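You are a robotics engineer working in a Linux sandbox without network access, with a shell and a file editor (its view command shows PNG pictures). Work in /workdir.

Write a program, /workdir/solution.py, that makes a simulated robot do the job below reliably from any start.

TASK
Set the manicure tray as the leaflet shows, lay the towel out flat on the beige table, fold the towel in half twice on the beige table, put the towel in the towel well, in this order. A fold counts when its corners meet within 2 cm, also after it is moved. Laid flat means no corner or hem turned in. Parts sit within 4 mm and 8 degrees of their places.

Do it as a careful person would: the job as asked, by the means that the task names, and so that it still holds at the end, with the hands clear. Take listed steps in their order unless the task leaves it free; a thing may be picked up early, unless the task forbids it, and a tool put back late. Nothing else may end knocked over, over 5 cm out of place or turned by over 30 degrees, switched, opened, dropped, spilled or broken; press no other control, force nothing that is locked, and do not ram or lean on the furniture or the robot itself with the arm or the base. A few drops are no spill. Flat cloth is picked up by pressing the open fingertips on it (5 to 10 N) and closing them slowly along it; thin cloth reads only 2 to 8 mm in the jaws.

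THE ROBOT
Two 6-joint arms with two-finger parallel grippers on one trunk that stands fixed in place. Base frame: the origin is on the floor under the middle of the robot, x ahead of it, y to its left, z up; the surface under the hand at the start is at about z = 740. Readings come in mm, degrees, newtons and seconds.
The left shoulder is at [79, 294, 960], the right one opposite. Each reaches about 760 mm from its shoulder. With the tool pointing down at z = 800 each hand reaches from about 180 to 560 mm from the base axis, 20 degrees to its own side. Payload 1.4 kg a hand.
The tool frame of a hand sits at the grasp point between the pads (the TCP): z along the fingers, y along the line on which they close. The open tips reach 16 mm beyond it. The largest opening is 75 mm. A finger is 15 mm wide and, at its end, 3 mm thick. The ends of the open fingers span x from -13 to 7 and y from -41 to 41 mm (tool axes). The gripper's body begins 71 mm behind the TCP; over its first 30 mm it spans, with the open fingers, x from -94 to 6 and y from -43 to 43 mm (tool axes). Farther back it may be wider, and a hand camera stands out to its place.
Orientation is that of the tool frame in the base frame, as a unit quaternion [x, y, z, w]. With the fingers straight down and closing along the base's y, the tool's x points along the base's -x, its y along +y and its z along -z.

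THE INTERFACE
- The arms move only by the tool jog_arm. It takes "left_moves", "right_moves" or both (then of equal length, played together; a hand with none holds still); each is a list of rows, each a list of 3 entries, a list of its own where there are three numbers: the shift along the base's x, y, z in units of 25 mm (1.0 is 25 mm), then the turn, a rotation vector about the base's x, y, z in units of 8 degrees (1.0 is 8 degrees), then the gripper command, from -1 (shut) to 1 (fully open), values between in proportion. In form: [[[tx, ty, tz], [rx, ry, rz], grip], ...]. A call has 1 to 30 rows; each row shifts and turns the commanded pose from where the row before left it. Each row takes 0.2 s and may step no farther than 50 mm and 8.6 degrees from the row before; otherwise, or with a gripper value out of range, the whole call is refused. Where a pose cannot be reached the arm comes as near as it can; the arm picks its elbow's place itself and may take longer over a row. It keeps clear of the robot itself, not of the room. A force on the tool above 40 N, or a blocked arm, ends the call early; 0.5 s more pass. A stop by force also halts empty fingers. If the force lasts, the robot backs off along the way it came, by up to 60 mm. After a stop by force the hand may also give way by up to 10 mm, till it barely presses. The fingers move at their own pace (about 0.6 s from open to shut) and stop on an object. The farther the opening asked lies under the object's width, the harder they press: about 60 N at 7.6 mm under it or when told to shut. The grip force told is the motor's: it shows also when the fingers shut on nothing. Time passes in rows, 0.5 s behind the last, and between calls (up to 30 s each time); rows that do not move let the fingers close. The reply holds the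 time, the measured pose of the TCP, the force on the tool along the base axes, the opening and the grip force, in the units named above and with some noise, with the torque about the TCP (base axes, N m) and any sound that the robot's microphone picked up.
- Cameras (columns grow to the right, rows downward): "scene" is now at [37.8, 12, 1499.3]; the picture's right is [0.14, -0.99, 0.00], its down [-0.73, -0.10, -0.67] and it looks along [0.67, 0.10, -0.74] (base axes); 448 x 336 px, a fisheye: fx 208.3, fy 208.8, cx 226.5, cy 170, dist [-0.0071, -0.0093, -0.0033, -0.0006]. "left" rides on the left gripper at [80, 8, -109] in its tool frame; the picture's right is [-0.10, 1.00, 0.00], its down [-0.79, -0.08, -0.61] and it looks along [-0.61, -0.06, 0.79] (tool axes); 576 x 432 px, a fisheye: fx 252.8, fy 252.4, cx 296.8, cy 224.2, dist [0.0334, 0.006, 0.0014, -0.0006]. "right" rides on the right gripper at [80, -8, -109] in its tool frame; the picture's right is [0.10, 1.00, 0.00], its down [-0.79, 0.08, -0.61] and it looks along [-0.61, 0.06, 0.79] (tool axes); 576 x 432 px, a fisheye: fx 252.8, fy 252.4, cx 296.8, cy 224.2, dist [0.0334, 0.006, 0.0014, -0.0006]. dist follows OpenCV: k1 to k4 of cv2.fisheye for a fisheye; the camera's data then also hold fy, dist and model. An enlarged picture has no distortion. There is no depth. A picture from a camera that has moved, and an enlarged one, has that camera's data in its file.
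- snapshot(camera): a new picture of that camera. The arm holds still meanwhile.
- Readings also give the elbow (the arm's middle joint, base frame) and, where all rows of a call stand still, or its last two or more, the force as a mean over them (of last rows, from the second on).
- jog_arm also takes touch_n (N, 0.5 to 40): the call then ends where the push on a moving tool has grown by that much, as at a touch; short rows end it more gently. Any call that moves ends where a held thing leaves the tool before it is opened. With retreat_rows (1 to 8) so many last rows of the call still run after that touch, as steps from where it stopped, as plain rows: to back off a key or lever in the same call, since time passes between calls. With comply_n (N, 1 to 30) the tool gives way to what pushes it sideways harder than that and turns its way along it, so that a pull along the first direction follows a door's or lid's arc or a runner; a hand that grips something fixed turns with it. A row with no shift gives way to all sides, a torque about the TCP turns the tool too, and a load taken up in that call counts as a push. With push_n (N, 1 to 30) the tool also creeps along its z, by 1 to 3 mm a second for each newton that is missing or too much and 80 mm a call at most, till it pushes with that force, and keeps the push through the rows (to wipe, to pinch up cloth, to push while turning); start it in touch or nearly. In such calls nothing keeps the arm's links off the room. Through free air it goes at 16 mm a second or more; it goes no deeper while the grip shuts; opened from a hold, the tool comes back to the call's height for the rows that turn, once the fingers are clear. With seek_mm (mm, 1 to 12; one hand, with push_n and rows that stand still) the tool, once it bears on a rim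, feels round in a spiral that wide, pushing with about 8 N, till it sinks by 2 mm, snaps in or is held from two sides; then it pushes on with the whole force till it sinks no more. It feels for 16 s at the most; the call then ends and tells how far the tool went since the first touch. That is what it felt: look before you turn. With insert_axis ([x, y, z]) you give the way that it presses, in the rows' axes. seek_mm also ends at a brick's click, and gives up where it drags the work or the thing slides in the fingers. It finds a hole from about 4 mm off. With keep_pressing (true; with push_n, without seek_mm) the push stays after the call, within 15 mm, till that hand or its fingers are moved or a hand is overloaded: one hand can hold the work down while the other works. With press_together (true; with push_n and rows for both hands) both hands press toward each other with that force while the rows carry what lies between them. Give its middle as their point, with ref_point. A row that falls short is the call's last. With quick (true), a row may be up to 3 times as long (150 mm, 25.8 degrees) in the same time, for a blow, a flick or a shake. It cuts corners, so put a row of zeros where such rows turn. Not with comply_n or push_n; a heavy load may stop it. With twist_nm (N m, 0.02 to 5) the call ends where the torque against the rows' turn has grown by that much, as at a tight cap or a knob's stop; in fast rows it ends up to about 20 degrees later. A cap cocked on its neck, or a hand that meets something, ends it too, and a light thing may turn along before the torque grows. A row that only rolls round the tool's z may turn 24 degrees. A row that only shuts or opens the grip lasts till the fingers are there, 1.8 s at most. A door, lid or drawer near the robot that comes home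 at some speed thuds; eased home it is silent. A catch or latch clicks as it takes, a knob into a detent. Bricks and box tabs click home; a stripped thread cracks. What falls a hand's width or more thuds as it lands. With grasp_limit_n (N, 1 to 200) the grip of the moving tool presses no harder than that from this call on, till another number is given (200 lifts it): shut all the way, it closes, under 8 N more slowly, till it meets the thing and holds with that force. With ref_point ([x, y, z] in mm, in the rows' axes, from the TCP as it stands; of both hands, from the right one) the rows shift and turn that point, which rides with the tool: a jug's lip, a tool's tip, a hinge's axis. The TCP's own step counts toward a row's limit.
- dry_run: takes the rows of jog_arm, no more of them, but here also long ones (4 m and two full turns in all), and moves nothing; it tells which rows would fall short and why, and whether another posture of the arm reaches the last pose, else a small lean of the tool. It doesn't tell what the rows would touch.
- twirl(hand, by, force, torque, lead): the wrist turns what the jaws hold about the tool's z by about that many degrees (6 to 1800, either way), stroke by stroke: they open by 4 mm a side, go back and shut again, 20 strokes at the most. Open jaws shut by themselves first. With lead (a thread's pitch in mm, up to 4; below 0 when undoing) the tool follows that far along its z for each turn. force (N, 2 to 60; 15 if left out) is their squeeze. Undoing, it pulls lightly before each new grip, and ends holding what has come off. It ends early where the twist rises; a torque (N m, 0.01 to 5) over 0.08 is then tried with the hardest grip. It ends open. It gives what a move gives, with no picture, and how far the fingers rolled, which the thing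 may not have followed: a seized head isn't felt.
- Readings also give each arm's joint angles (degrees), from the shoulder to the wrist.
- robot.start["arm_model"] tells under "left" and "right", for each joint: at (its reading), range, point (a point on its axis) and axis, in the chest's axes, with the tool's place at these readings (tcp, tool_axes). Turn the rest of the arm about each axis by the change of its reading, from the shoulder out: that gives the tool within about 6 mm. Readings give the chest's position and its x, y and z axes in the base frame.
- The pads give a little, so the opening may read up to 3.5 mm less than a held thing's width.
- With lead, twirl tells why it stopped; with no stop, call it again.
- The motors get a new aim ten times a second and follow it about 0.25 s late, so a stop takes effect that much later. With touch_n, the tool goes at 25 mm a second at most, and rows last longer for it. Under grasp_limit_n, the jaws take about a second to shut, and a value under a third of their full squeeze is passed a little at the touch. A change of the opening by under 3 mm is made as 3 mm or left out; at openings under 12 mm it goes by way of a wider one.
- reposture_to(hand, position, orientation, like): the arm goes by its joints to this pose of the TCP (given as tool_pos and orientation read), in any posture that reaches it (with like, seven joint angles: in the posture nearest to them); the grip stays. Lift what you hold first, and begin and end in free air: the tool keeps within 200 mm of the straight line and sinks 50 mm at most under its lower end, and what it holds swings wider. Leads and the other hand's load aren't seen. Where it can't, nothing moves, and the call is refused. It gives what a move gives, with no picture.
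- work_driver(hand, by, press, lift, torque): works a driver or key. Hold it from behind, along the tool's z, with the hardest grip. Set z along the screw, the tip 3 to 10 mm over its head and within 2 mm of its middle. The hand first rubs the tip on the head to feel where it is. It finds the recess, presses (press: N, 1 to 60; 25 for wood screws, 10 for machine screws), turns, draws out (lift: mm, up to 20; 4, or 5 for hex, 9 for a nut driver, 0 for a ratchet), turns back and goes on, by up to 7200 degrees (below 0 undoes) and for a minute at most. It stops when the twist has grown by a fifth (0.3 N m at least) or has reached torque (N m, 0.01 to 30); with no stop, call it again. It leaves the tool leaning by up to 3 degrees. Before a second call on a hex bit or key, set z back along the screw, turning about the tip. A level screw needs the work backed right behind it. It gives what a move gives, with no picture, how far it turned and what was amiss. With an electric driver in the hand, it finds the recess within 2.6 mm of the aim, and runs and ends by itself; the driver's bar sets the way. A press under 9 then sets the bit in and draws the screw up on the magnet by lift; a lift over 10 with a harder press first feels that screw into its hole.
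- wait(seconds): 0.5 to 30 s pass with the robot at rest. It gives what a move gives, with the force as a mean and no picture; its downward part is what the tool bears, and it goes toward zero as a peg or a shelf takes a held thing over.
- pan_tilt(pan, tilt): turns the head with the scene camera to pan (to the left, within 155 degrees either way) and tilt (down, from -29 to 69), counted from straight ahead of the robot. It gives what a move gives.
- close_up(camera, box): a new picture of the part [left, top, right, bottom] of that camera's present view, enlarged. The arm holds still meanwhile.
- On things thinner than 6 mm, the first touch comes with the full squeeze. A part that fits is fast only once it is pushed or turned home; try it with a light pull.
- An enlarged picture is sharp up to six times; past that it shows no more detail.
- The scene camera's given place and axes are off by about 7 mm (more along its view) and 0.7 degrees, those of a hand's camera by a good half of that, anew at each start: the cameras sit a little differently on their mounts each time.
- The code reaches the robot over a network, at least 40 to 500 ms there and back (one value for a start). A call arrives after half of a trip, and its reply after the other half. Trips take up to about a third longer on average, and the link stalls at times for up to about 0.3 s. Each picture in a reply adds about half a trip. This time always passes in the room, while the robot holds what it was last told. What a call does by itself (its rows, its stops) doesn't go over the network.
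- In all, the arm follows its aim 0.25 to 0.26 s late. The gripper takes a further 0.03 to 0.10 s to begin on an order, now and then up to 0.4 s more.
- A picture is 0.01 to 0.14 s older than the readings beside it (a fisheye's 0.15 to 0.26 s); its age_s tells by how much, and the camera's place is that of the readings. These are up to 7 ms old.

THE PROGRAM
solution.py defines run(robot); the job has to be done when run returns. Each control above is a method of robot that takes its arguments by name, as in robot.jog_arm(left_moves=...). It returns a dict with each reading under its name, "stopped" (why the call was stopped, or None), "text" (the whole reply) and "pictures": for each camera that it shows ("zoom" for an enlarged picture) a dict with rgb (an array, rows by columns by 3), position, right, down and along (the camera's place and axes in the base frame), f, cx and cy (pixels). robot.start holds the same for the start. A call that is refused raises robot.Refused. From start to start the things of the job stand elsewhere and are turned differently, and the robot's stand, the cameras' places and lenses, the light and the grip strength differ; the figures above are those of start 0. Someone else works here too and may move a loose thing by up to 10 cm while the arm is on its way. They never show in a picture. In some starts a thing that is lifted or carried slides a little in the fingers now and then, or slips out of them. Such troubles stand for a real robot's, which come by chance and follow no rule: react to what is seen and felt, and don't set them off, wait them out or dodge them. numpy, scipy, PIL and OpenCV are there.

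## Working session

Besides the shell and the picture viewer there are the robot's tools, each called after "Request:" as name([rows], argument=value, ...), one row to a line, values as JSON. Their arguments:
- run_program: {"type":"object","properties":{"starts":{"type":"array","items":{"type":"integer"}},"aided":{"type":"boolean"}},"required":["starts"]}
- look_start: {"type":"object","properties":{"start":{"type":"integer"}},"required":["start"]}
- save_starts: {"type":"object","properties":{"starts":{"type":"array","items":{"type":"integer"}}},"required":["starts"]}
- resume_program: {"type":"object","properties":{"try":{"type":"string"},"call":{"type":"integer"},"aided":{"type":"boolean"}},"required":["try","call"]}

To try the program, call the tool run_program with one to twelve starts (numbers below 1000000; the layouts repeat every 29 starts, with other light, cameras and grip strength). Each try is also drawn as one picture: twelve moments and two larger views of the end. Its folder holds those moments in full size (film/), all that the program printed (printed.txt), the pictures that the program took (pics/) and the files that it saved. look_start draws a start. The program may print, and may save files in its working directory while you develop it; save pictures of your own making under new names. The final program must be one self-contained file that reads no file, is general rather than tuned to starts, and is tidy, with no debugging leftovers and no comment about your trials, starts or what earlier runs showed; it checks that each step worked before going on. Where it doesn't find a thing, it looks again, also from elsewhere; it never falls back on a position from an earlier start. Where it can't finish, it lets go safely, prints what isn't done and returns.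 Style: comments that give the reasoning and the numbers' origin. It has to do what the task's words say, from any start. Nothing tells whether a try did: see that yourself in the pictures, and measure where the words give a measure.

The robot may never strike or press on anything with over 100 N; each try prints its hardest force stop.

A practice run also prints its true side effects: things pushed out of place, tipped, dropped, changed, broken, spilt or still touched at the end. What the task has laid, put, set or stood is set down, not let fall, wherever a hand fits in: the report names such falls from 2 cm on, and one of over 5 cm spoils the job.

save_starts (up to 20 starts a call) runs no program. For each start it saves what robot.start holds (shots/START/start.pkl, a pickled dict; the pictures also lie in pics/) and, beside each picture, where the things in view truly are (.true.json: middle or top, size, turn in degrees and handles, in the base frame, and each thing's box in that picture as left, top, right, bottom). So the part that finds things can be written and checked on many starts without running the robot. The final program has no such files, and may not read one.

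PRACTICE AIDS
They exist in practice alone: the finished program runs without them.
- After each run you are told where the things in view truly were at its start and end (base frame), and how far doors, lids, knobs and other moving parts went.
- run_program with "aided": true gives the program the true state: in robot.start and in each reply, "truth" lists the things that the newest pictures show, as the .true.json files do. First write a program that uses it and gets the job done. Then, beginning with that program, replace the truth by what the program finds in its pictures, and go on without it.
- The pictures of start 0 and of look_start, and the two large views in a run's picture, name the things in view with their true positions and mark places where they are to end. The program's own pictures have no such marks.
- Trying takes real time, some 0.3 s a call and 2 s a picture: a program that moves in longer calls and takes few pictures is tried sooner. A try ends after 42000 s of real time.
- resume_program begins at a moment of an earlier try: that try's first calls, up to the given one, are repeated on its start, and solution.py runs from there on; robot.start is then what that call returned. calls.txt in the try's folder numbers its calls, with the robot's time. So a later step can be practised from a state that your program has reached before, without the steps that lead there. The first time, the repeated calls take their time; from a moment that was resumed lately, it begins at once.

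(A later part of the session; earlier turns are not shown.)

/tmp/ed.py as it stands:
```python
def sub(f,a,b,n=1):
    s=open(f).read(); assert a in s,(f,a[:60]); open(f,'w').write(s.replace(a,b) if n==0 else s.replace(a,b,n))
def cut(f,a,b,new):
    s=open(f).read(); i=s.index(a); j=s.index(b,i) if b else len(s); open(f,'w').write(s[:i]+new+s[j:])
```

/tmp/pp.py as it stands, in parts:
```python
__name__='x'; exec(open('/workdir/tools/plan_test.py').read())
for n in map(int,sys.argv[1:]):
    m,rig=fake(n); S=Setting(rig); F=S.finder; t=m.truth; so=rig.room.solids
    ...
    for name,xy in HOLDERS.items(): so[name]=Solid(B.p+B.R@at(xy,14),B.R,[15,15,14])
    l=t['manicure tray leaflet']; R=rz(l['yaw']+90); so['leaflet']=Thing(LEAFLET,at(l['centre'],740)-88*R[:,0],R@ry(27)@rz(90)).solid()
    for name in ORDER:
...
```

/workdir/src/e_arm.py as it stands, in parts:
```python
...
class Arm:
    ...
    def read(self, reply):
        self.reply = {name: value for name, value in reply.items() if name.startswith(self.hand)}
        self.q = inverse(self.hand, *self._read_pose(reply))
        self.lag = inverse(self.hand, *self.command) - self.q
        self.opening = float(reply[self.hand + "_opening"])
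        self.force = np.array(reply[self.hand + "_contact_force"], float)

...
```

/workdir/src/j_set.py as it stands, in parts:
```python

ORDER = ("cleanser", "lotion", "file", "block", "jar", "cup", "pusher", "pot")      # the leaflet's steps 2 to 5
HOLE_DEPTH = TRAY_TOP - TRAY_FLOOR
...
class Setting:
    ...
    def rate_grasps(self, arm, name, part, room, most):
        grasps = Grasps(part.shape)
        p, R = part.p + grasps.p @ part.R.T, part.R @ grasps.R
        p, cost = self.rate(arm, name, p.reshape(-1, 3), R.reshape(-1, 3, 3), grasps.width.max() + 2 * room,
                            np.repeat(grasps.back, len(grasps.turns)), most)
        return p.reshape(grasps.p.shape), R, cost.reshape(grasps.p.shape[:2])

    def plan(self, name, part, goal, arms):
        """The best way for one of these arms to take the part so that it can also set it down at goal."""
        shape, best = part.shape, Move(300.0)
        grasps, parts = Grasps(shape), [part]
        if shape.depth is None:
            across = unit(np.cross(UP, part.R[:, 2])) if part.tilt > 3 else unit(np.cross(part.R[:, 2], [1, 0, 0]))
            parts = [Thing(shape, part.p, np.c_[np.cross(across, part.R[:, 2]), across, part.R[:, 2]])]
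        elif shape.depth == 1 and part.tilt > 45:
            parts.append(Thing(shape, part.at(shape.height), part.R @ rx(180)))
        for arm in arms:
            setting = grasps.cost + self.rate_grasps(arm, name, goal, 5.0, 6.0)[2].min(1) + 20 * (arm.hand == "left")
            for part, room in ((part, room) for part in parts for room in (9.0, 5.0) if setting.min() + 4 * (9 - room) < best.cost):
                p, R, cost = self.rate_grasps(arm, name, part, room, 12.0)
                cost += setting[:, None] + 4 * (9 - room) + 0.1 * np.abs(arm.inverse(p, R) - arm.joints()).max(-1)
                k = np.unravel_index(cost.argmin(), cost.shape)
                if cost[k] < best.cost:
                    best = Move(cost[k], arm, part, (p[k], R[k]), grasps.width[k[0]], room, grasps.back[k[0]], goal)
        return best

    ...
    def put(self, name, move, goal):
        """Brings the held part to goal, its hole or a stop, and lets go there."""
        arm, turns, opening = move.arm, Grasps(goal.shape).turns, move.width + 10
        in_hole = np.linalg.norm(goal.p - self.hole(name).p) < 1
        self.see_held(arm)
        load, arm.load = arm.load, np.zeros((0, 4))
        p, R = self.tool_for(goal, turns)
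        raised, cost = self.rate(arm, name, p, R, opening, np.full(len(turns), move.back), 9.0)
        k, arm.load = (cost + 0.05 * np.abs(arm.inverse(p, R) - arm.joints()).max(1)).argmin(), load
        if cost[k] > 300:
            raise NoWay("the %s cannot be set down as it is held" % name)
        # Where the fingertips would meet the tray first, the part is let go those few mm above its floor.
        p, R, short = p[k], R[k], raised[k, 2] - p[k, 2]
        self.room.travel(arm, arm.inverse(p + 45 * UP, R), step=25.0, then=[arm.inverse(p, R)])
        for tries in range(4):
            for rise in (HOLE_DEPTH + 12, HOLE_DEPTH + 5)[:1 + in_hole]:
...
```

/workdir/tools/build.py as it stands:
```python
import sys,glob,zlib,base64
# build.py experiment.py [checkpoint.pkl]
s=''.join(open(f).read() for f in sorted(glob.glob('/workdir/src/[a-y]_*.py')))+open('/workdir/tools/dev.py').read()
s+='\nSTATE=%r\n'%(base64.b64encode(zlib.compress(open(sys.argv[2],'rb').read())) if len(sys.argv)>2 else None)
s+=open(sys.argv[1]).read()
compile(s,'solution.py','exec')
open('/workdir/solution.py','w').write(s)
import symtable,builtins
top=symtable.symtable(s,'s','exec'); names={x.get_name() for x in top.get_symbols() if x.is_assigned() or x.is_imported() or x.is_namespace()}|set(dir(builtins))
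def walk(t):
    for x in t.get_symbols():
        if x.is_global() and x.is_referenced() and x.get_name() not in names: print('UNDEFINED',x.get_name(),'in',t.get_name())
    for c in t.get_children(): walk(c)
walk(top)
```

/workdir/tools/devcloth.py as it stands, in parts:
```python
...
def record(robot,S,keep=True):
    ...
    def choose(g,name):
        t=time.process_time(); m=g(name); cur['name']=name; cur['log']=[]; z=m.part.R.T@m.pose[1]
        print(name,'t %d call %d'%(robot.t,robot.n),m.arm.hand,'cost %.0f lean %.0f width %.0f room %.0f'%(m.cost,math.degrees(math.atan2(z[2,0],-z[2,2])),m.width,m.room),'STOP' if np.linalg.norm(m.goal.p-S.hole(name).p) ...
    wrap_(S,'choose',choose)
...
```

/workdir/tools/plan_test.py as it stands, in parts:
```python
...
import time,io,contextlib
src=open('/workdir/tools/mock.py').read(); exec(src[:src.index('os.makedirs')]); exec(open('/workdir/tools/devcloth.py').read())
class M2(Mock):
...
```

```bash
cd /workdir; sed -i "s/l=t\['manicure tray leaflet'\]/tb=t['beige table']['top']; l=dict(centre=[max(720,tb[0]+105),tb[1]+240],yaw=-90)/" /tmp/pp.py; python /tmp/pp.py $(seq 0 14) > /tmp/o1 2>&1 & python /tmp/pp.py $(seq 15 28) > /tmp/o2 2>&1; wait; cat /tmp/o1 /tmp/o2
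```

```text
Traceback (most recent call last):
  File "/tmp/pp.py", line 13, in <module>
    mv=S.choose(name); z=mv.part.R.T@mv.pose[1]
  File "/workdir/src/j_set.py", line 122, in choose
    for stop in self.stops(name):
                ~~~~~~~~~~^^^^^^
  File "/workdir/src/j_set.py", line 113, in stops
    stood = [Thing(shape, spot, rz(turn)) for spot in spots for turn in (0, 45)[:1 + (shape.depth == 1)]] * (shape.half.min() > 10)
            ~~~~~~~~~~~~~~~~~~~~~~~~~~~~~~~~~~~~~~~~~~~~~~~~~~~~~~~~~~~~~~~~~~~~~~~~~~~~~~~~~~~~~~~~~~~~~~^~~~~~~~~~~~~~~~~~~~~~~~~
TypeError: can't multiply sequence by non-int of type 'numpy.bool'
Traceback (most recent call last):
  File "/tmp/pp.py", line 13, in <module>
    mv=S.choose(name); z=mv.part.R.T@mv.pose[1]
  File "/workdir/src/j_set.py", line 122, in choose
    for stop in self.stops(name):
                ~~~~~~~~~~^^^^^^
  File "/workdir/src/j_set.py", line 113, in stops
    stood = [Thing(shape, spot, rz(turn)) for spot in spots for turn in (0, 45)[:1 + (shape.depth == 1)]] * (shape.half.min() > 10)
            ~~~~~~~~~~~~~~~~~~~~~~~~~~~~~~~~~~~~~~~~~~~~~~~~~~~~~~~~~~~~~~~~~~~~~~~~~~~~~~~~~~~~~~~~~~~~~~^~~~~~~~~~~~~~~~~~~~~~~~~
TypeError: can't multiply sequence by non-int of type 'numpy.bool'
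```

```bash
cd /workdir; python - <<'E'
exec(open('/tmp/ed.py').read())
sub('src/j_set.py','[:1 + (shape.depth == 1)]] * (shape.half.min() > 10)','[:1 + (shape.depth == 1)] if shape.half.min() > 10]')
E
python /tmp/pp.py $(seq 0 14) > /tmp/o1 2>&1 & python /tmp/pp.py $(seq 15 28) > /tmp/o2 2>&1; wait; cat /tmp/o1 /tmp/o2
```

```text
 0 cle  10/-30 lot  45/45 STOP0 fil  13/-30 blo  34/-30 jar  14/15  cup  28/-42 pus   7/-15 pot  10/-15STOP0 cpu 6
 1 cle   7/-15 lot  60/-90STOP90 fil  10/-15 blo   7/-15 jar  12/-30 cup  18/0   pus   7/-15 pot  40/-42 cpu 4
 2 cle   8/-15 lot   9/-15 fil  14/-30 blo  38/-30 jar  13/-30 cup  24/0   pus   7/-30 pot  35/-42 cpu 2
 3 cle  13/-42 lot  25/-52 fil  34/-30 blo  32/-42 jar  13/-30 cup  28/-52 pus   8/-30 pot  70/45 STOP0 cpu 3
 4 cle  18/-15 lot   9/-15 fil  31/-42 blo  36/-42 jar   9/0   cup  22/-42 pus   7/-30 pot  35/-42 cpu 2
 5 cle   7/-15 lot  12/-30 fil  16/-15 blo   9/-15 jar  41/-75STOP90 cup  15/0   pus   6/-15 pot  13/-30STOP0 cpu 4
 6 cle  11/-15 lot   6/-15 fil  10/-15 blo  11/-30 jar   9/0   cup  16/0   pus   6/-15 pot  35/-42 cpu 2
 7 cle  67/-90STOP90 lot  11/-30 fil  10/-15 blo  11/-30 jar  10/-15 cup  42/-30 pus   6/-15 pot  62/30  cpu 4
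 8 cle  24/15  lot  11/-30 fil  32/-15 blo  32/-42 jar  10/-30 cup  15/0   pus   7/-15 pot  37/-42 cpu 2
 9 cle   8/-30 lot   7/-15 fil  34/-30 blo  11/-15 jar   7/-15 cup  36/-0  pus   8/-15 pot  16/-30STOP0 cpu 3
10 cle NONE lot  14/-30 fil  31/-15 blo  31/-30 jar  12/-30 cup  14/-0  pus   6/-15 pot  36/-42 cpu 2
11 cle  13/-30 lot   9/-15 fil  10/-15 blo   9/-15 jar   9/-15 cup  37/-30 pus   6/-15 pot   6/-15STOP0 cpu 4
12 cle   7/-15 lot  10/-30 fil  32/-30 blo  33/-42 jar  12/-30 cup  29/-15 pus   7/-15 pot  36/-42 cpu 2
13 cle  17/-42 lot  13/-30 fil  33/-15 blo NONE jar   7/-15 cup  17/0   pus   7/-15 pot  63/30  cpu 2
14 cle   9/-30 lot  15/-42 fil   9/-15 blo  13/-30 jar  10/-30 cup  30/-42 pus   6/-15 pot   9/-15STOP0 cpu 4
15 cle  18/-30 lot  23/-42 fil  33/-15 blo  13/-30 jar  10/-30 cup  30/-42 pus   8/-15 pot  16/-30STOP0 cpu 2
16 cle  70/-62 lot  25/-42 fil  33/-30 blo  32/-42 jar   9/-30 cup  24/-42 pus   6/-15 pot  42/-42 cpu 2
17 cle  11/-30 lot  25/-42 fil  34/-30 blo  13/-30 jar   9/-30 cup  38/-30 pus   7/-15 pot  11/-15STOP0 cpu 3
18 cle  10/-15 lot  12/-30 fil  10/-15 blo  16/-30 jar   9/0   cup  22/15  pus   7/-15 pot  43/-42 cpu 2
19 cle  10/-30 lot  21/-42 fil  12/-15 blo  11/-30 jar  11/-30 cup  31/-42 pus   7/-15 pot  11/-15STOP0 cpu 4
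20 cle   9/-15 lot   8/-30 fil   9/-15 blo  52/-75STOP90 jar   9/-30 cup  15/0   pus   6/-15 pot  37/-30 cpu 4
21 cle   9/-30 lot  12/-30 fil  38/-30 blo  10/-15 jar  11/-15 cup  27/0   pus   6/-15 pot   9/-30STOP0 cpu 4
22 cle  10/-30 lot  22/-42 fil  48/-30 blo  33/-42 jar  10/-30 cup  23/-42 pus   7/-15 pot  39/-42 cpu 2
23 cle  68/-62 lot  10/-15 fil  10/-15 blo  14/-30 jar  13/0   cup  15/0   pus   7/-15 pot  35/-42 cpu 2
24 cle   9/-30 lot  22/-42 fil  10/-15 blo  20/-30 jar  10/-30 cup  31/-42 pus   7/-15 pot  12/-15STOP0 cpu 3
25 cle  12/-30 lot   9/-30 fil NONE blo  45/45 STOP0 jar  10/-30 cup  22/-42 pus  13/-42 pot  38/-42 cpu 2
26 cle  11/-30 lot  24/-52 fil  33/-30 blo  32/-42 jar  14/-30 cup  23/-42 pus   7/-15 pot  39/-42 cpu 1
27 cle  82/-62 lot  10/-15 fil  34/-42 blo  11/-15 jar  11/-15 cup L 66/-42 pus   7/-15 pot  11/-30STOP0 cpu 3
28 cle  10/-15 lot  11/-30 fil   9/-15 blo  11/-15 jar  15/15  cup  16/0   pus   6/-15 pot  34/-42 cpu 2
```

```bash
cd /workdir; python - <<'E'
exec(open('/tmp/ed.py').read())
f='src/j_set.py'
sub(f,'self.rate_grasps(arm, name, goal, 5.0, 6.0)','self.rate_grasps(arm, name, goal, 5.0, 6.0 if goal.tilt < 45 else 14.0)')
sub(f,'part, room, 12.0)','part, room, 14.0)')
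sub(f,'np.full(len(turns), move.back), 9.0)','np.full(len(turns), move.back), 9.0 if in_hole else 17.0)')
sub(f,'"pusher", "pot")  ','"pot", "pusher")  ')
sub('tools/devcloth.py','atan2(z[2,0],-z[2,2])','atan2(-z[2,0],-z[2,2])')
sub('/tmp/pp.py','atan2(z[2,0],-z[2,2])','atan2(-z[2,0],-z[2,2])')
sub('/tmp/pp.py','for n in map',"if os.environ.get('O'): ORDER=tuple(os.environ['O'].split())\nfor n in map")
E
python /tmp/pp.py $(seq 0 28) > /tmp/o1 2>&1 & O="lotion cleanser block file cup jar pot pusher" python /tmp/pp.py $(seq 0 28) > /tmp/o2 2>&1; wait; paste -d'|' <(sed -E 's/ cpu.*//; s/ +/ /g; s/[a-z]{3} //g' /tmp/o1) <(sed -E 's/ cpu.*//; s/ +/ /g; s/[a-z]{3} //g' /tmp/o2) | column -t -s'|'
```

```text
bash: column: command not found
```

```bash
cd /workdir; paste -d'|' <(sed -E 's/ cpu.*//; s/[a-z]{3} //g; s/ +/ /g' /tmp/o1) <(sed -E 's/ cpu.*//; s/[a-z]{3} //g; s/ +/ /g' /tmp/o2)
```

```text
 0 10/30 45/-45STOP0 13/30 34/30 14/-15 28/42 27/52 7/15 | 0 45/-45STOP0 14/42 20/30 13/30 11/30 L 41/-15 27/52 7/15 
 1 7/15 60/90 STOP90 10/15 7/15 12/30 18/-0 26/52 7/15 | 1 60/90 STOP90 8/30 7/15 11/15 12/30 18/42 26/52 7/15 
 2 8/15 9/15 14/30 38/30 13/30 24/-0 18/-0 7/30 | 2 9/15 8/15 38/30 14/30 11/-0 18/42 18/-0 7/30 
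 3 13/42 25/52 34/30 32/42 13/30 28/52 97/-45 8/30 | 3 13/42 13/42 21/42 39/30 14/30 19/42 97/-45 8/30 
 4 18/15 9/15 31/42 36/42 9/-0 22/42 35/42 7/30 | 4 9/15 14/15 25/42 31/42 10/30 20/-0 35/42 7/30 
 5 7/15 12/30 16/15 9/15 41/75 STOP90 15/-0 26/-15 6/15 | 5 12/30 9/30 13/30 11/15 9/15 41/75 STOP90 26/-15 6/15 
 6 11/15 6/15 10/15 11/30 9/-0 16/-0 19/-0 6/15 | 6 6/15 11/15 7/15 10/15 10/15 20/-0 19/-0 6/15 
 7 67/90 STOP90 11/30 10/15 11/30 10/15 42/30 26/-15 6/15 | 7 11/30 67/90 STOP90 9/30 11/15 26/42 17/42 26/-15 6/15 
 8 24/-15 11/30 32/15 32/42 10/30 15/-0 28/52 7/15 | 8 9/30 29/30 15/42 36/30 9/30 17/42 28/52 7/15 
 9 8/30 7/15 34/30 11/15 7/15 36/0 29/52 8/15 | 9 7/15 8/30 10/30 37/30 13/0 16/-15 29/52 8/15 
10 NONE 14/30 31/15 31/30 12/30 14/0 27/52 6/15 |10 13/30 NONE 17/30 35/30 11/30 18/42 27/52 6/15 
11 13/30 9/15 10/15 9/15 9/15 37/30 15/-0 6/15 |11 9/15 13/30 9/30 11/15 20/42 17/42 15/-0 6/15 
12 7/15 10/30 32/30 33/42 12/30 29/15 21/-0 7/15 |12 9/30 9/30 19/30 35/30 14/30 17/42 21/-0 7/15 
13 17/42 13/30 33/15 NONE 7/15 17/-0 21/-0 7/15 |13 12/30 17/42 NONE 37/30 11/15 17/42 21/-0 7/15 
14 9/30 15/42 9/15 13/30 10/30 30/42 26/52 6/15 |14 14/42 9/30 10/30 10/15 10/30 16/42 26/52 6/15 
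15 18/30 23/42 33/15 13/30 10/30 30/42 29/52 8/15 |15 15/42 13/30 13/30 37/30 11/30 16/42 29/52 8/15 
16 70/62 25/42 33/30 32/42 9/30 24/42 28/52 6/15 |16 17/42 70/62 18/30 35/30 12/30 16/42 28/52 6/15 
17 11/30 25/42 34/30 13/30 9/30 38/30 27/52 7/15 |17 14/42 15/42 13/30 37/30 17/42 16/42 27/52 7/15 
18 10/15 12/30 10/15 16/30 9/-0 22/-15 25/52 7/15 |18 11/30 10/30 15/30 11/15 10/30 17/30 25/52 7/15 
19 10/30 21/42 12/15 11/30 11/30 31/42 27/52 7/15 |19 13/42 11/30 16/30 13/15 11/30 17/42 27/52 7/15 
20 9/15 8/30 9/15 52/75 STOP90 9/30 15/-0 26/52 6/15 |20 8/30 10/30 52/75 STOP90 10/15 11/-0 17/30 26/52 6/15 
21 9/30 12/30 38/30 10/15 11/15 27/-0 23/-15 6/15 |21 12/30 9/30 17/42 11/15 8/15 19/-15 23/-15 6/15 
22 10/30 22/42 48/30 33/42 10/30 23/42 26/52 7/15 |22 13/42 18/42 23/42 36/30 11/30 17/42 26/52 7/15 
23 68/62 10/15 10/15 14/30 13/-0 15/-0 17/-0 7/15 |23 10/15 68/62 STOP0 14/30 10/15 9/15 16/-15 17/-0 7/15 
24 9/30 22/42 10/15 20/30 10/30 31/42 28/52 7/15 |24 16/42 8/30 25/-15 12/30 13/30 17/42 28/52 7/15 
25 12/30 9/30 NONE 45/-45STOP0 10/30 22/42 38/42 13/42 |25 9/30 42/52 45/-45STOP0 NONE 10/30 27/42 38/42 13/42 
26 11/30 24/52 33/30 32/42 14/30 23/42 25/52 7/15 |26 16/42 17/42 19/30 36/30 10/30 19/42 25/52 7/15 
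27 82/62 10/15 34/42 11/15 11/15 L 66/42 15/-0 7/15 |27 10/15 82/62 12/15 29/42 L 38/42 29/15 15/-0 7/15 
28 10/15 11/30 9/15 11/15 15/-15 16/-0 27/52 6/15 |28 11/30 11/30 11/30 10/15 11/30 43/-15 27/52 6/15 
```

```bash
cd /workdir && ls && wc -l src/*.py tools/*.py && cat b.sh && cat exp22.py
```

```text
b.sh
e.sh
exp1.py
exp10.py
exp11.py
exp12.py
exp13.py
exp14.py
exp15.py
exp16.py
exp17.py
exp18.py
exp19.py
exp2.py
exp20.py
exp21.py
exp22.py
exp3.py
exp4.py
exp5.py
exp6.py
exp7.py
exp8.py
exp9.py
last.sh
lg.sh
lib21.py
pics
runs
s.sh
shots
solution.py
src
st.sh
start0
tools
v
   124 src/a_geom.py
    49 src/b_cam.py
    61 src/c_edges.py
   127 src/d_tray.py
   279 src/e_arm.py
   214 src/f_room.py
   251 src/g_rig.py
   200 src/h_part.py
   164 src/i_find.py
   284 src/j_set.py
   248 src/m_cloth.py
   385 src/n_towel.py
   120 src/o_fold.py
    14 tools/build.py
     9 tools/ck.py
    26 tools/common.py
    61 tools/dev.py
   165 tools/devcloth.py
    18 tools/kin0.py
     9 tools/ls.py
    29 tools/mock.py
     9 tools/mont.py
    27 tools/plan_test.py
    10 tools/rows.py
    17 tools/t1.py
    15 tools/t10.py
    32 tools/t11.py
    23 tools/t12.py
    21 tools/t13.py
    14 tools/t14.py
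    17 tools/t2.py
    11 tools/t3.py
    16 tools/t4.py
    17 tools/t5.py
    39 tools/t6.py
    33 tools/t7.py
    22 tools/t8.py
    10 tools/t9.py
  3170 total
#!/bin/bash
cd /workdir; python - > /tmp/cals.py <<'E'
import glob,pickle,numpy as np
L=lambda x: x.tolist() if isinstance(x,np.ndarray) else [L(y) for y in x] if isinstance(x,(list,tuple)) else x
d={f.split('start')[1].split('/')[0]:L(pickle.load(open(f,'rb'))) for f in sorted(glob.glob('runs/*/cal.pkl'))}
print('CALS=%r'%list(d.values()))
E
cat /tmp/cals.py tools/devcloth.py $1 > /tmp/e.py; python tools/build.py /tmp/e.py $2
def run(robot):
    robot=Counted(robot); tx=tuple(int(v) for v in robot.truth['manicure tray']['centre'][:2]); rig=load_cal(robot); true_solids(rig,robot); T=Towel(rig); tell_stops(rig); spy(robot,T,False); F=Folding(T); watch(robot,T)
    print('site',T.site.origin,direction(T.site.ahead),'fold',F.side,F.site.origin,direction(F.site.ahead),rig.front,rig.side)
    if tx==(430,-27):
        def second_fold(o):
            for vec,force in (((-10,0),2),((10,0),2),((0,10),2),((0,-10),4),((-10,0),4)):
                m,ah,(l,w)=o.rectangle(); slide(T,m+(35-l/2)*ah,np.array(vec,float),force); T.last='fold slid'; o=T.look()
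            raise SystemError('end')
        F.second_fold=second_fold
    elif tx==(427,31):
        def put_in_well(o):
            for vec,force in (((0,10),2),((0,-10),2),((10,0),2),((0,10),4)):
                m,ah,(l,w)=o.rectangle(); slide(T,m+(40-l/2)*ah-(w/2-40)*left_of(ah),np.array(vec,float),force,14); T.last='fold slid'; o=T.look()
            raise SystemError('end')
        F.put_in_well=put_in_well
    else: capped(T,8)
    try: F.finish(); print('DONE')
    except (Trouble,SystemError) as e: print('TROUBLE',e)
```

```bash
cd /workdir && cat src/h_part.py
```

```text
# Paints, read off close-ups against white in the table's light: log(red / green),
# log(blue / green), and the least and the greatest log brightness.
PAINTS = {
    "magenta": (1.1, 0.55, -1.2, 0.4), "pink": (0.25, 0.11, -0.7, 1.0), "white": (0.0, 0.0, -0.5, 1.2),
    "blue": (-0.9, 0.6, -1.6, 0.1), "sky": (-0.32, 0.11, -0.7, 0.9), "teal": (-0.85, 0.03, -2.0, 0.3),
    "purple": (0.2, 0.55, -1.2, 0.5), "black": (0.0, 0.1, -3.0, -1.2), "yellow": (0.13, -0.95, -0.5, 0.8),
    "red": (1.27, -0.22, -1.2, 0.2), "orange": (0.85, -1.0, -1.9, 0.2), "slate": (-0.12, 0.17, -1.1, 0.1)}
TABLE_TINT = np.array([0.05, 0.0, -0.15])


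def likeness(colours, paints):
    """How well log colours match paints, from 0 to 1. Gloss and blur change the depth of a hue, but not its kind."""
    chroma, hue, light = colours[..., ::2] - colours[..., 1:2], paints[..., :2], colours.mean(-1)
    size = np.linalg.norm(hue, axis=-1)
    depth = np.clip((chroma * hue).sum(-1) / (size ** 2 + 1e-6), 0.65, 1.45)
    off = np.sum((chroma - depth[..., None] * hue) ** 2, -1) / (0.055 + 0.12 * size) ** 2
    beyond = np.maximum(np.maximum(paints[..., 2] - light, light - paints[..., 3]), 0) / 0.2
    return np.exp(-0.5 * (off + beyond ** 2))


class Shape:
    """A thing's form in its own axes: the origin under its foot, z up along it.

    Bands are (height, half width, paint below) from the foot up. The section is round, or with depth
    a rectangle that is so many times as deep as wide. grips are heights at which the pads may hold it."""

    def __init__(self, bands, key=None, grips=(), depth=None, glossy=False):
        self.z, self.r = np.array([band[:2] for band in bands], float).T
        self.height, self.key, self.grips, self.depth = self.z[-1], key, grips, depth
        self.half = self.r.max() * np.array([1.0, depth or 1.0])
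        turn = np.radians(np.arange(0, 360, 9))
        section = np.c_[np.cos(turn), np.sin(turn)] if depth is None else np.array([[1, -1], [1, 1], [-1, 1], [-1, -1]]) * [1, depth]
        rings = np.array([np.c_[r * section, np.full(len(section), z)] for z, r in zip(np.r_[0, self.z, self.height], np.r_[0, self.r, 0])])
        onward = np.roll(rings, -1, 1)
        normals = np.cross(onward[1:] - rings[:-1], rings[1:] - onward[:-1])
        normals /= np.linalg.norm(normals, axis=-1, keepdims=True)
        paints = np.array([PAINTS[band[2]] for band in bands + bands[-1:]])
        samples = []
        for k in range(1, len(rings) - 1):
            for i in range(len(section)):
                # An edge runs round the ring, and another one up from it; the face on its left comes first.
                edges = [(rings[k, i], onward[k, i], (k, i), (k - 1, i)), (rings[k, i], rings[k + 1, i], (k, i - 1), (k, i))]
                for a, b, left, right in edges[:2 - (k == len(rings) - 2)]:
                    length = np.linalg.norm(b - a)
                    count = int(length / (3.5 + self.half[0] / 20)) + 1
                    # At a grazing angle a glossy side shows the table's colour, so there only the top rim counts fully.
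                    weight = length / count * (0.3 if glossy and a[2] < self.height else 1.0)
                    samples += [np.r_[a + (b - a) * (j + 0.5) / count, (b - a) / length, normals[left], normals[right],
                                      paints[left[0]], paints[right[0]], weight] for j in range(count)]
        self.points, self.along, *self.normals, left, right, self.weights = np.split(np.array(samples), [3, 6, 9, 12, 16, 20], 1)
        self.paints = left, right

    def edges(self, eye):
        """The outline and the borders between paints as seen from eye: points, their
        way along, the way out of the paint across the line of sight, that paint, and weights."""
        sight = eye - self.points
        left, right = ((normal * sight).sum(1) > 0 for normal in self.normals)
        shown = (left != right) | left & (self.paints[0] != self.paints[1]).any(1)
        points, along, left = self.points[shown], self.along[shown], left[shown, None]
        sight = sight[shown] / np.linalg.norm(sight[shown], axis=1, keepdims=True)
        out = np.cross(along, sight) * np.where(left, 1, -1)
        size = np.linalg.norm(out, axis=1)
        # One part of the thing may hide another.
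        way = points[:, None] + sight[:, None] * np.arange(1.5, 45, 3)[:, None]
        wide = np.hypot(way[..., 0], way[..., 1]) if self.depth is None else np.abs(way[..., :2] / [1, self.depth]).max(-1)
        free = (wide > np.interp(way[..., 2], self.z, self.r, 0, 0) - 0.5).all(1) & (size > 0.2)
        columns = points, along, out / (size[:, None] + 1e-9), np.where(left, *(p[shown] for p in self.paints)), self.weights[shown, 0] * size
        return [column[free] for column in columns]


# Measured in close-ups. A key is the paint that a part is looked for by, and the height of that paint's middle.
SHAPES = {
    "cleanser": Shape([(0, 13.5, "sky"), (2, 15, "sky"), (19, 15, "sky"), (48, 15, "blue"), (59, 15, "sky"), (66, 9.5, "sky"),
                       (83, 9.5, "teal"), (84, 8.5, "teal")], ("blue", 34), (38, 48)),
    "lotion": Shape([(0, 16.5, "pink"), (2, 18, "pink"), (22, 18, "pink"), (66, 18, "magenta"), (73, 18, "pink"), (81, 9.7, "pink"),
                     (98, 9.7, "white"), (99, 8.7, "white")], ("magenta", 44), (45, 60)),
    "file": Shape([(0, 8, "black"), (75, 8, "black"), (110, 8, "magenta")], ("magenta", 92), (60, 75, 92), 0.25),
    "block": Shape([(0, 12.3, "purple"), (85, 12.3, "purple")], ("purple", 42), (42, 56, 70), 1.0),
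    "jar": Shape([(0, 18.5, "white"), (2, 20, "white"), (32, 20, "white"), (32, 21, "yellow"), (43, 21, "yellow"),
                  (44, 20, "yellow")], ("yellow", 41), (36,)),
    "cup": Shape([(0, 21.5, "teal"), (2, 23, "teal"), (42, 24.3, "teal")], ("teal", 32), (34,), glossy=True),
    "pusher": Shape([(0, 5, "red"), (2, 6, "red"), (68, 6, "red"), (78, 3.5, "red"), (78, 2.5, "red"), (100, 2.5, "white"),
                     (106, 4, "white"), (112, 2.7, "white")], ("red", 45), (45, 57)),
    "pot": Shape([(0, 12, "orange"), (2, 13, "orange"), (36, 15.2, "orange")], ("orange", 22), (30,), glossy=True)}


class Sight:
    """A view in colours that don't depend on the light. Its camera may be off by doubt mm.

    fingers, (a view, a mask in it), tells where the gripper is in the way."""

    def __init__(self, view, table, room, doubt, fingers=None):
        self.view, self.table, self.room, self.doubt, self.fingers = view, table, room, doubt, fingers
        self.image = cv2.GaussianBlur(log_colour(view.rgb), (0, 0), 0.7) - (table - TABLE_TINT).astype(np.float32)
        self.maps = {}

    def shows(self, points):
        """Which points are in the picture, and neither down in a hole nor behind the gripper."""
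        shown = self.view.inside(self.view.project(points), 3) & (points[..., 2] > self.room.floor(points, 0.0) - 9)
        return shown & (sample(self.fingers[1], self.fingers[0].project(points)) < 0.1) if self.fingers else shown

    def match(self, paint, points):
        """How much each of these points looks like the paint."""
        if paint not in self.maps:
            self.maps[paint] = cv2.GaussianBlur(likeness(self.image, np.float32(paint)), (0, 0), 1.0)
        return sample(self.maps[paint], self.view.project(points))

    def measure(self, thing, shift, reach):
        """Looks across each edge of the thing, reach mm either way, for the place where its paint ends.

        Gives the edges, their ways out, by how many mm the paint ends farther out, how clearly, and weights."""
        points, along, out, paints, weights = thing.edges(self.view.p - shift)
        shown = self.shows(points + shift)
        if shown.sum() < 6:
            return np.zeros((0, 3)), np.zeros((0, 3)), np.zeros(0), np.zeros(0), np.zeros(0)
        points, along, out, paints, weights = (column[shown] for column in (points, along, out, paints, weights))
        pixel = np.linalg.norm(points.mean(0) - self.view.p) / self.view.f[0]
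        step = max(0.6 * pixel, reach / 12, 0.25)
        s = step * np.arange(-int(reach / step) - 4, int(reach / step) + 5)
        across = (points + shift)[:, None] + s[:, None] * out[:, None]
        colours = np.mean([sample(self.image, self.view.project(across + mm * along[:, None])) for mm in (-0.8, 0, 0.8)], 0)
        like, light = likeness(colours, paints[:, None]), np.exp(colours)
        change = np.linalg.norm(light[:, 4:-2] - light[:, 2:-4], axis=2) / light.mean((1, 2))[:, None]
        clear = like[:, :-6] * (1 - like[:, 6:])
        off, _ = best_peaks(s[3:-3], np.sqrt(change) * ndimage.maximum_filter1d(clear, 3) * np.exp(-0.5 * (s[3:-3] / reach) ** 2))
        clear = clear[np.arange(len(off)), np.round((off - s[3]) / step).astype(int)]
        return points, out, off, clear * self.shows(points + shift + off[:, None] * out), weights / (1 + pixel ** 2)


def spread(axes, mm, degrees):
    """Information matrix of a pose that may be off by so much along and about these axes."""
    axes = np.kron(np.eye(2), axes)
    return axes @ np.diag(np.r_[np.ones(3) * mm, np.ones(3) * np.radians(degrees)] ** -2) @ axes.T


class Thing:
    """A shape at a place. Its quality is the share of its edges that pictures bear out."""

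    def __init__(self, shape, p, R, quality=0.0):
        self.shape, self.p, self.R, self.quality = shape, np.array(p, float), R, quality

    @property
    def middle(self):
        return self.at(self.shape.height / 2)

    @property
    def tilt(self):
        return math.degrees(math.acos(np.clip(self.R[2, 2], -1, 1)))

    def at(self, height):
        return self.p + height * self.R[:, 2]

    def corners(self):
        a, b = self.shape.half
        return np.transpose(combinations([-a, a], [-b, b], [0, self.shape.height])) @ self.R.T + self.p

    def solid(self):
        # Thin things are thickened, or they could slip between the points that stand for a finger.
        return Solid(self.middle, self.R, np.r_[np.maximum(self.shape.half, 6), self.shape.height / 2], self.shape.depth is None)

    def edges(self, eye):
        points, along, out, paints, weights = self.shape.edges((eye - self.p) @ self.R)
        return points @ self.R.T + self.p, along @ self.R.T, out @ self.R.T, paints, weights

    def scan(self, sights, shifts, mm):
        """For each shift of the thing, how well its paints lie mm inside its edges and not mm outside."""
        score, total = np.zeros(len(shifts)), np.full(len(shifts), 1e-6)
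        for sight in sights:
            points, _, out, paints, weights = (column[::3] for column in self.edges(sight.view.p - shifts.mean(0)))
            for paint in set(map(tuple, paints)):
                same = (paints == paint).all(1)
                moved = points[same] + shifts[:, None]
                weight = sight.shows(moved) * weights[same]
                score += (weight * (sight.match(paint, moved - mm * out[same]) - sight.match(paint, moved + mm * out[same]))).sum(1)
                total += weight.sum(1)
        return score / np.maximum(total, 0.4 * total.max())

    def fitted(self, sights, prior, reaches=(8, 5, 3, 2, 1.5)):
        """The thing moved on to its edges in these sights; each camera may shift across its view meanwhile."""
        thing, count = Thing(self.shape, self.p, self.R), len(sights)
        info, moved = np.diag(np.r_[np.zeros(6), np.repeat([sight.doubt ** -2 for sight in sights], 2)]), np.zeros(6 + 2 * count)
        info[:6, :6] = prior
        for reach in reaches:
            rows = []
            for k, sight in enumerate(sights):
                across = sight.view.R[:, :2]
                points, out, *found = sight.measure(thing, across @ moved[6 + 2 * k:8 + 2 * k], reach)
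                rows.append((np.c_[out, np.cross(points - thing.middle, out), np.kron(np.eye(count)[k], out @ across)], *found))
            J, off, clear, weights = map(np.concatenate, zip(*rows))
            if len(J) < 6:
                return Thing(self.shape, self.p, self.R)
            # Neighbouring edges err together: 15 mm of edge count as one measure, good to 0.4 mm.
            d, _, left = robust_step(J, off, clear * weights / 15 / 0.4 ** 2, info, moved, max(0.7, reach / 2))
            moved += d
            R = rot(d[3:6]) @ thing.R
            thing = Thing(self.shape, thing.middle + d[:3] - R[:, 2] * self.shape.height / 2, R,
                          (clear * weights * np.exp(-left ** 2)).sum() / weights.sum())
        return thing
```

```bash
cd /workdir && cat src/i_find.py
```

```text
BOARD = Shape([(0, 150, "slate"), (8, 150, "slate")], depth=70 / 150)
HOLDERS = {"file holder": (113, 40), "pusher holder": (-35, -40)}       # on the board, from its middle
LEAFLET = Shape([(0, 210, "white"), (297, 210, "white")], depth=0.004)
SEEN = 0.3                                      # true fits have a quality of 0.5 to 0.8, false ones under 0.2


def shifts(xs, ys):
    return np.transpose(combinations(xs, ys, [0.0]))


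class Finder:
    """Finds the parts and what stands round them, and keeps the room's picture of them."""

    def __init__(self, rig):
        self.rig, self.room = rig, rig.room
        self.parts, self.board = {}, None

    def note(self, name, part):
        """Enters a part as standing or lying there; None while it is in a hand."""
        self.parts[name] = part
        self.room.solids.pop(name, None)
        if part:
            self.room.solids[name] = part.solid()

    def head_sight(self, points):
        return Sight(self.rig.close_view(points), self.rig.table_colour(), self.room, 2.5)

    def head_sights(self, low, high):
        """Enlarged pictures of a part of the table, in tiles of at most 300 mm."""
        xs, ys = (np.linspace(a, b, math.ceil((b - a) / 300) + 1) for a, b in zip(low, high))
        return [self.head_sight(np.transpose(combinations(xs[i:i + 2], ys[j:j + 2], [TABLE_Z, TABLE_Z + 70])))
                for i in range(len(xs) - 1) for j in range(len(ys) - 1)]

    def hand_sight(self, arm, doubt=0.01):
        view, (p, R) = arm.look(), arm.pose()
        bare = shifts(np.arange(self.rig.front + 10, 900, 6), np.arange(-700, self.rig.side, 6)) + TABLE_Z * UP
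        px = view.project(bare[self.room.floor(bare, 15.0) == TABLE_Z])
        # The gripper is what looks dark and grey near its model's place.
        near = np.zeros(view.rgb.shape[:2], np.uint8)
        hand = view.project((HAND_SHAPE[:, :3] + HAND_SHAPE[:, 4:] * [0, arm.opening, 0]) @ R.T + p)
        for piece in (HAND_SHAPE[:, 4] > 0, HAND_SHAPE[:, 4] < 0, (HAND_SHAPE[:, 2] < -50) & (HAND_SHAPE[:, 0] < 8)):
            cv2.fillConvexPoly(near, cv2.convexHull(hand[piece].astype(np.int32)), 1)
        near = cv2.dilate(near, np.ones((21, 21))) > 0
        px = px[view.inside(px) & (np.linalg.norm(px - view.c, axis=1) < 290)].astype(int)
        px = np.unique(px[~near[px[:, 1], px[:, 0]]] // 6, axis=0) * 6
        sight = Sight(view, commonest(view.rgb[px[:, 1], px[:, 0]]), self.room, doubt)
        dark = (sight.image.mean(2) < -0.5) & (np.ptp(sight.image, axis=2) < 0.35)
        sight.fingers = view, cv2.dilate((near & dark).astype(np.float32), np.ones((5, 5)))
        return sight

    def closer(self, arm, sight, thing):
        return Sight(arm.look_closely(sight.view, thing.corners()), sight.table, self.room, sight.doubt, sight.fingers)

    @staticmethod
    def best_of(guesses, sights, grid, mm, prior, count, reaches=(10, 6, 4, 3, 2, 1.5)):
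        """Slides each guess over a grid, and fits the few that come out best."""
        scores = [guess.scan(sights, grid, mm) for guess in guesses]
        best = np.argsort([-score.max() for score in scores])[:count]
        return max((Thing(guesses[k].shape, guesses[k].p + grid[scores[k].argmax()], guesses[k].R).fitted(sights, prior, reaches)
                    for k in best), key=lambda thing: thing.quality)

    def find_furniture(self):
        """Finds the leaflet, which leans back by 27 degrees, and the board with its two holders."""
        sight = self.head_sight(np.transpose(combinations([520, 850], [-520, 180], [TABLE_Z, 1000])))
        guesses = [Thing(LEAFLET, [680, -170, TABLE_Z], rz(turn) @ ry(27) @ rz(90)) for turn in range(-28, 29, 4)]
        leaflet = self.best_of(guesses, [sight], shifts(np.arange(-180, 181, 10), np.arange(-260, 261, 10)), 6.0,
                               spread(np.eye(3), (30, 30, 1), (2, 2, 6)), 3, (14, 10, 6, 4))
        sight = self.head_sight(np.transpose(combinations([self.rig.front, 720], [-560, -80], [TABLE_Z])))
        guesses = [Thing(BOARD, [self.rig.front + 200, -300, TABLE_Z], rz(turn)) for turn in range(-40, 41, 4)]
        self.board = self.best_of(guesses, [sight], shifts(np.arange(-120, 151, 10), np.arange(-200, 181, 10)), 6.0,
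                                  spread(np.eye(3), (30, 30, 0.1), (0.1, 0.1, 6)), 3)
        if min(leaflet.quality, self.board.quality) < 0.15:
            raise Trouble("the leaflet or the board is not in view")
        self.room.solids["leaflet"] = leaflet.solid()
        self.room.solids["board"] = Solid(self.board.middle, self.board.R, np.r_[BOARD.half, 4])
        for name, xy in HOLDERS.items():
            self.room.solids[name] = Solid(self.board.p + self.board.R @ at(xy, 14), self.board.R, [15, 15, 14])
        return leaflet

    def refitted(self, part, sights):
        """Fits a part anew near where it was found."""
        return part.fitted(sights, spread(np.eye(3), (5, 5, 2), 0.8 if part.tilt < 1 else (4, 4, 8)) if part.shape.depth is None
                           else spread(np.eye(3), (5, 5, 2), (2, 2, 8)))

    def rested(self, part, sights):
        """Fits a part again; one that is nearly upright or level is just so, as it rests on something flat."""
        shape, R = part.shape, part.R
        tilt = next((angle for angle in (0, 90) if abs(part.tilt - angle) < 7), None)
        if tilt is None:
            return part.fitted(sights, spread(np.eye(3), (8, 8, 4), 6))
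        R = rot(unit(np.cross(UP, R[:, 2])) * math.radians(tilt - part.tilt)) @ R
        p = part.middle - R[:, 2] * shape.height / 2
        if tilt == 0:
            # In a holder or a hole the foot is 18 mm under the rim.
            floor = self.room.floor(p, 0.0)
            p[2] = floor - 18 * (floor > p[2] + 9)
        return Thing(shape, p, R).fitted(sights, spread(np.eye(3), (8, 8, 1 if tilt == 0 else 4), (1, 1, 10)))

    def search(self, name, sights, low, high):
        """Looks for a part, standing or lying, wherever the sights agree on a patch of its key paint."""
        shape, found = SHAPES[name], []
        spins = [0] if shape.depth is None else range(0, 90 if shape.depth == 1 else 180, 15)
        grid = np.dstack(np.meshgrid(np.arange(low[0], high[0], 4.0), np.arange(low[1], high[1], 4.0), [0.0]))
        floor = self.room.floor(grid, 0.0)
        floor[floor > TABLE_Z + TRAY_TOP] -= 18
        for turns, foot in (([rz(spin) for spin in spins], 0), ([rz(yaw) @ ry(90) @ rz(90) for yaw in range(0, 360, 15)], shape.half[1])):
            points = grid + (floor + foot + shape.key[1] * turns[0][2, 2])[..., None] * UP
            shown = np.array([sight.shows(points) for sight in sights])
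            votes = (shown * [sight.match(PAINTS[shape.key[0]], points) for sight in sights]).sum(0) / (shown.sum(0) + 0.5)
            # A large patch of the paint is the towel or the clothes.
            votes = cv2.GaussianBlur(votes, (0, 0), 1.2) - 1.2 * cv2.blur(votes, (23, 23))
            peaks = (votes == ndimage.maximum_filter(votes, 9)) & (votes > max(0.05, 0.4 * votes.max()))
            for point in points[peaks][np.argsort(-votes[peaks])[:3]]:
                near = [sight for sight in sights if sight.shows(point)]
                guesses = [Thing(shape, point - R[:, 2] * shape.key[1], R) for R in turns]
                best = self.best_of(guesses, near, shifts(*[np.arange(-16, 17, 4)] * 2), 2.5, spread(np.eye(3), (10, 10, 4), 15), 3)
                found.append(self.rested(best, near))
                if found[-1].quality > 0.55:
                    return found[-1]
        return max(found, key=lambda part: part.quality, default=None)

    def look_down_on(self, arm, target):
        """A sight of the target from 330 mm, in the half of the picture that the fingers leave free."""
        turn, pitch = combinations(range(-60, 61, 20), range(-10, 41, 10))
        R = tool_R(arm.heading(target) + turn, pitch)
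        joints = arm.inverse(at(target, TABLE_Z + 20) - R @ (330 * unit([-0.31, 0, 0.95]) + arm.mount[0]), R)
        cost = 0.2 * np.abs(turn) + np.abs(pitch) + 999 * (arm.margin(joints) < 6) + 999 * (self.room.gaps(arm, joints, 75.0) < 30)
        if cost.min() > 999:
            raise NoWay("no place to look from")
        self.room.travel(arm, joints[cost.argmin()], 75.0, 45.0)
        arm.jaws(75)
        return self.hand_sight(arm, 2.0)

    def survey(self, names):
        """Makes sure where these parts are. Those that are not where they were are looked for, from the head
        and from a hand: first round the board, then all over the table. Returns those that are not found."""
        rig, middle = self.rig, self.board.middle[:2]
        for wide, low, high, targets in (
                (False, (rig.front - 10, middle[1] - 380), middle + (350, 130), middle + [(-80, -120), (140, -60), (120, -230)]),
                (True, (rig.front - 10, -760), (790, rig.side), [(330, -540), (520, -330), (310, -200), rig.tray[:2]])):
            rig.rest_both()
            rig.overview()
            known = [name for name in names if self.parts.get(name)]
            sights = self.head_sights(low, high)
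            names = [name for name in names if name not in known or self.parts[name].fitted(
                sights + [self.head_sight(self.parts[name].corners())] * (not any(s.shows(self.parts[name].middle) for s in sights)),
                spread(np.eye(3), 1.0, 1.0), (4, 2)).quality < SEEN]
            if not names:
                break
            # Till they are found, they may be anywhere, and as tall as the tallest.
            self.room.solids["unknown"] = upright_box(at(low, TABLE_Z), at(high, TABLE_Z + 125))
            for target in targets:
                with contextlib.suppress(Trouble):
                    sights.append(self.look_down_on(rig.arms["right"], target))
            del self.room.solids["unknown"]
            for name in names:
                part = self.search(name, sights, low, high)
                self.note(name, part if part and part.quality > SEEN else None)
            names = [name for name in names if not self.parts[name]]
            if not names:
                break
        return names
```

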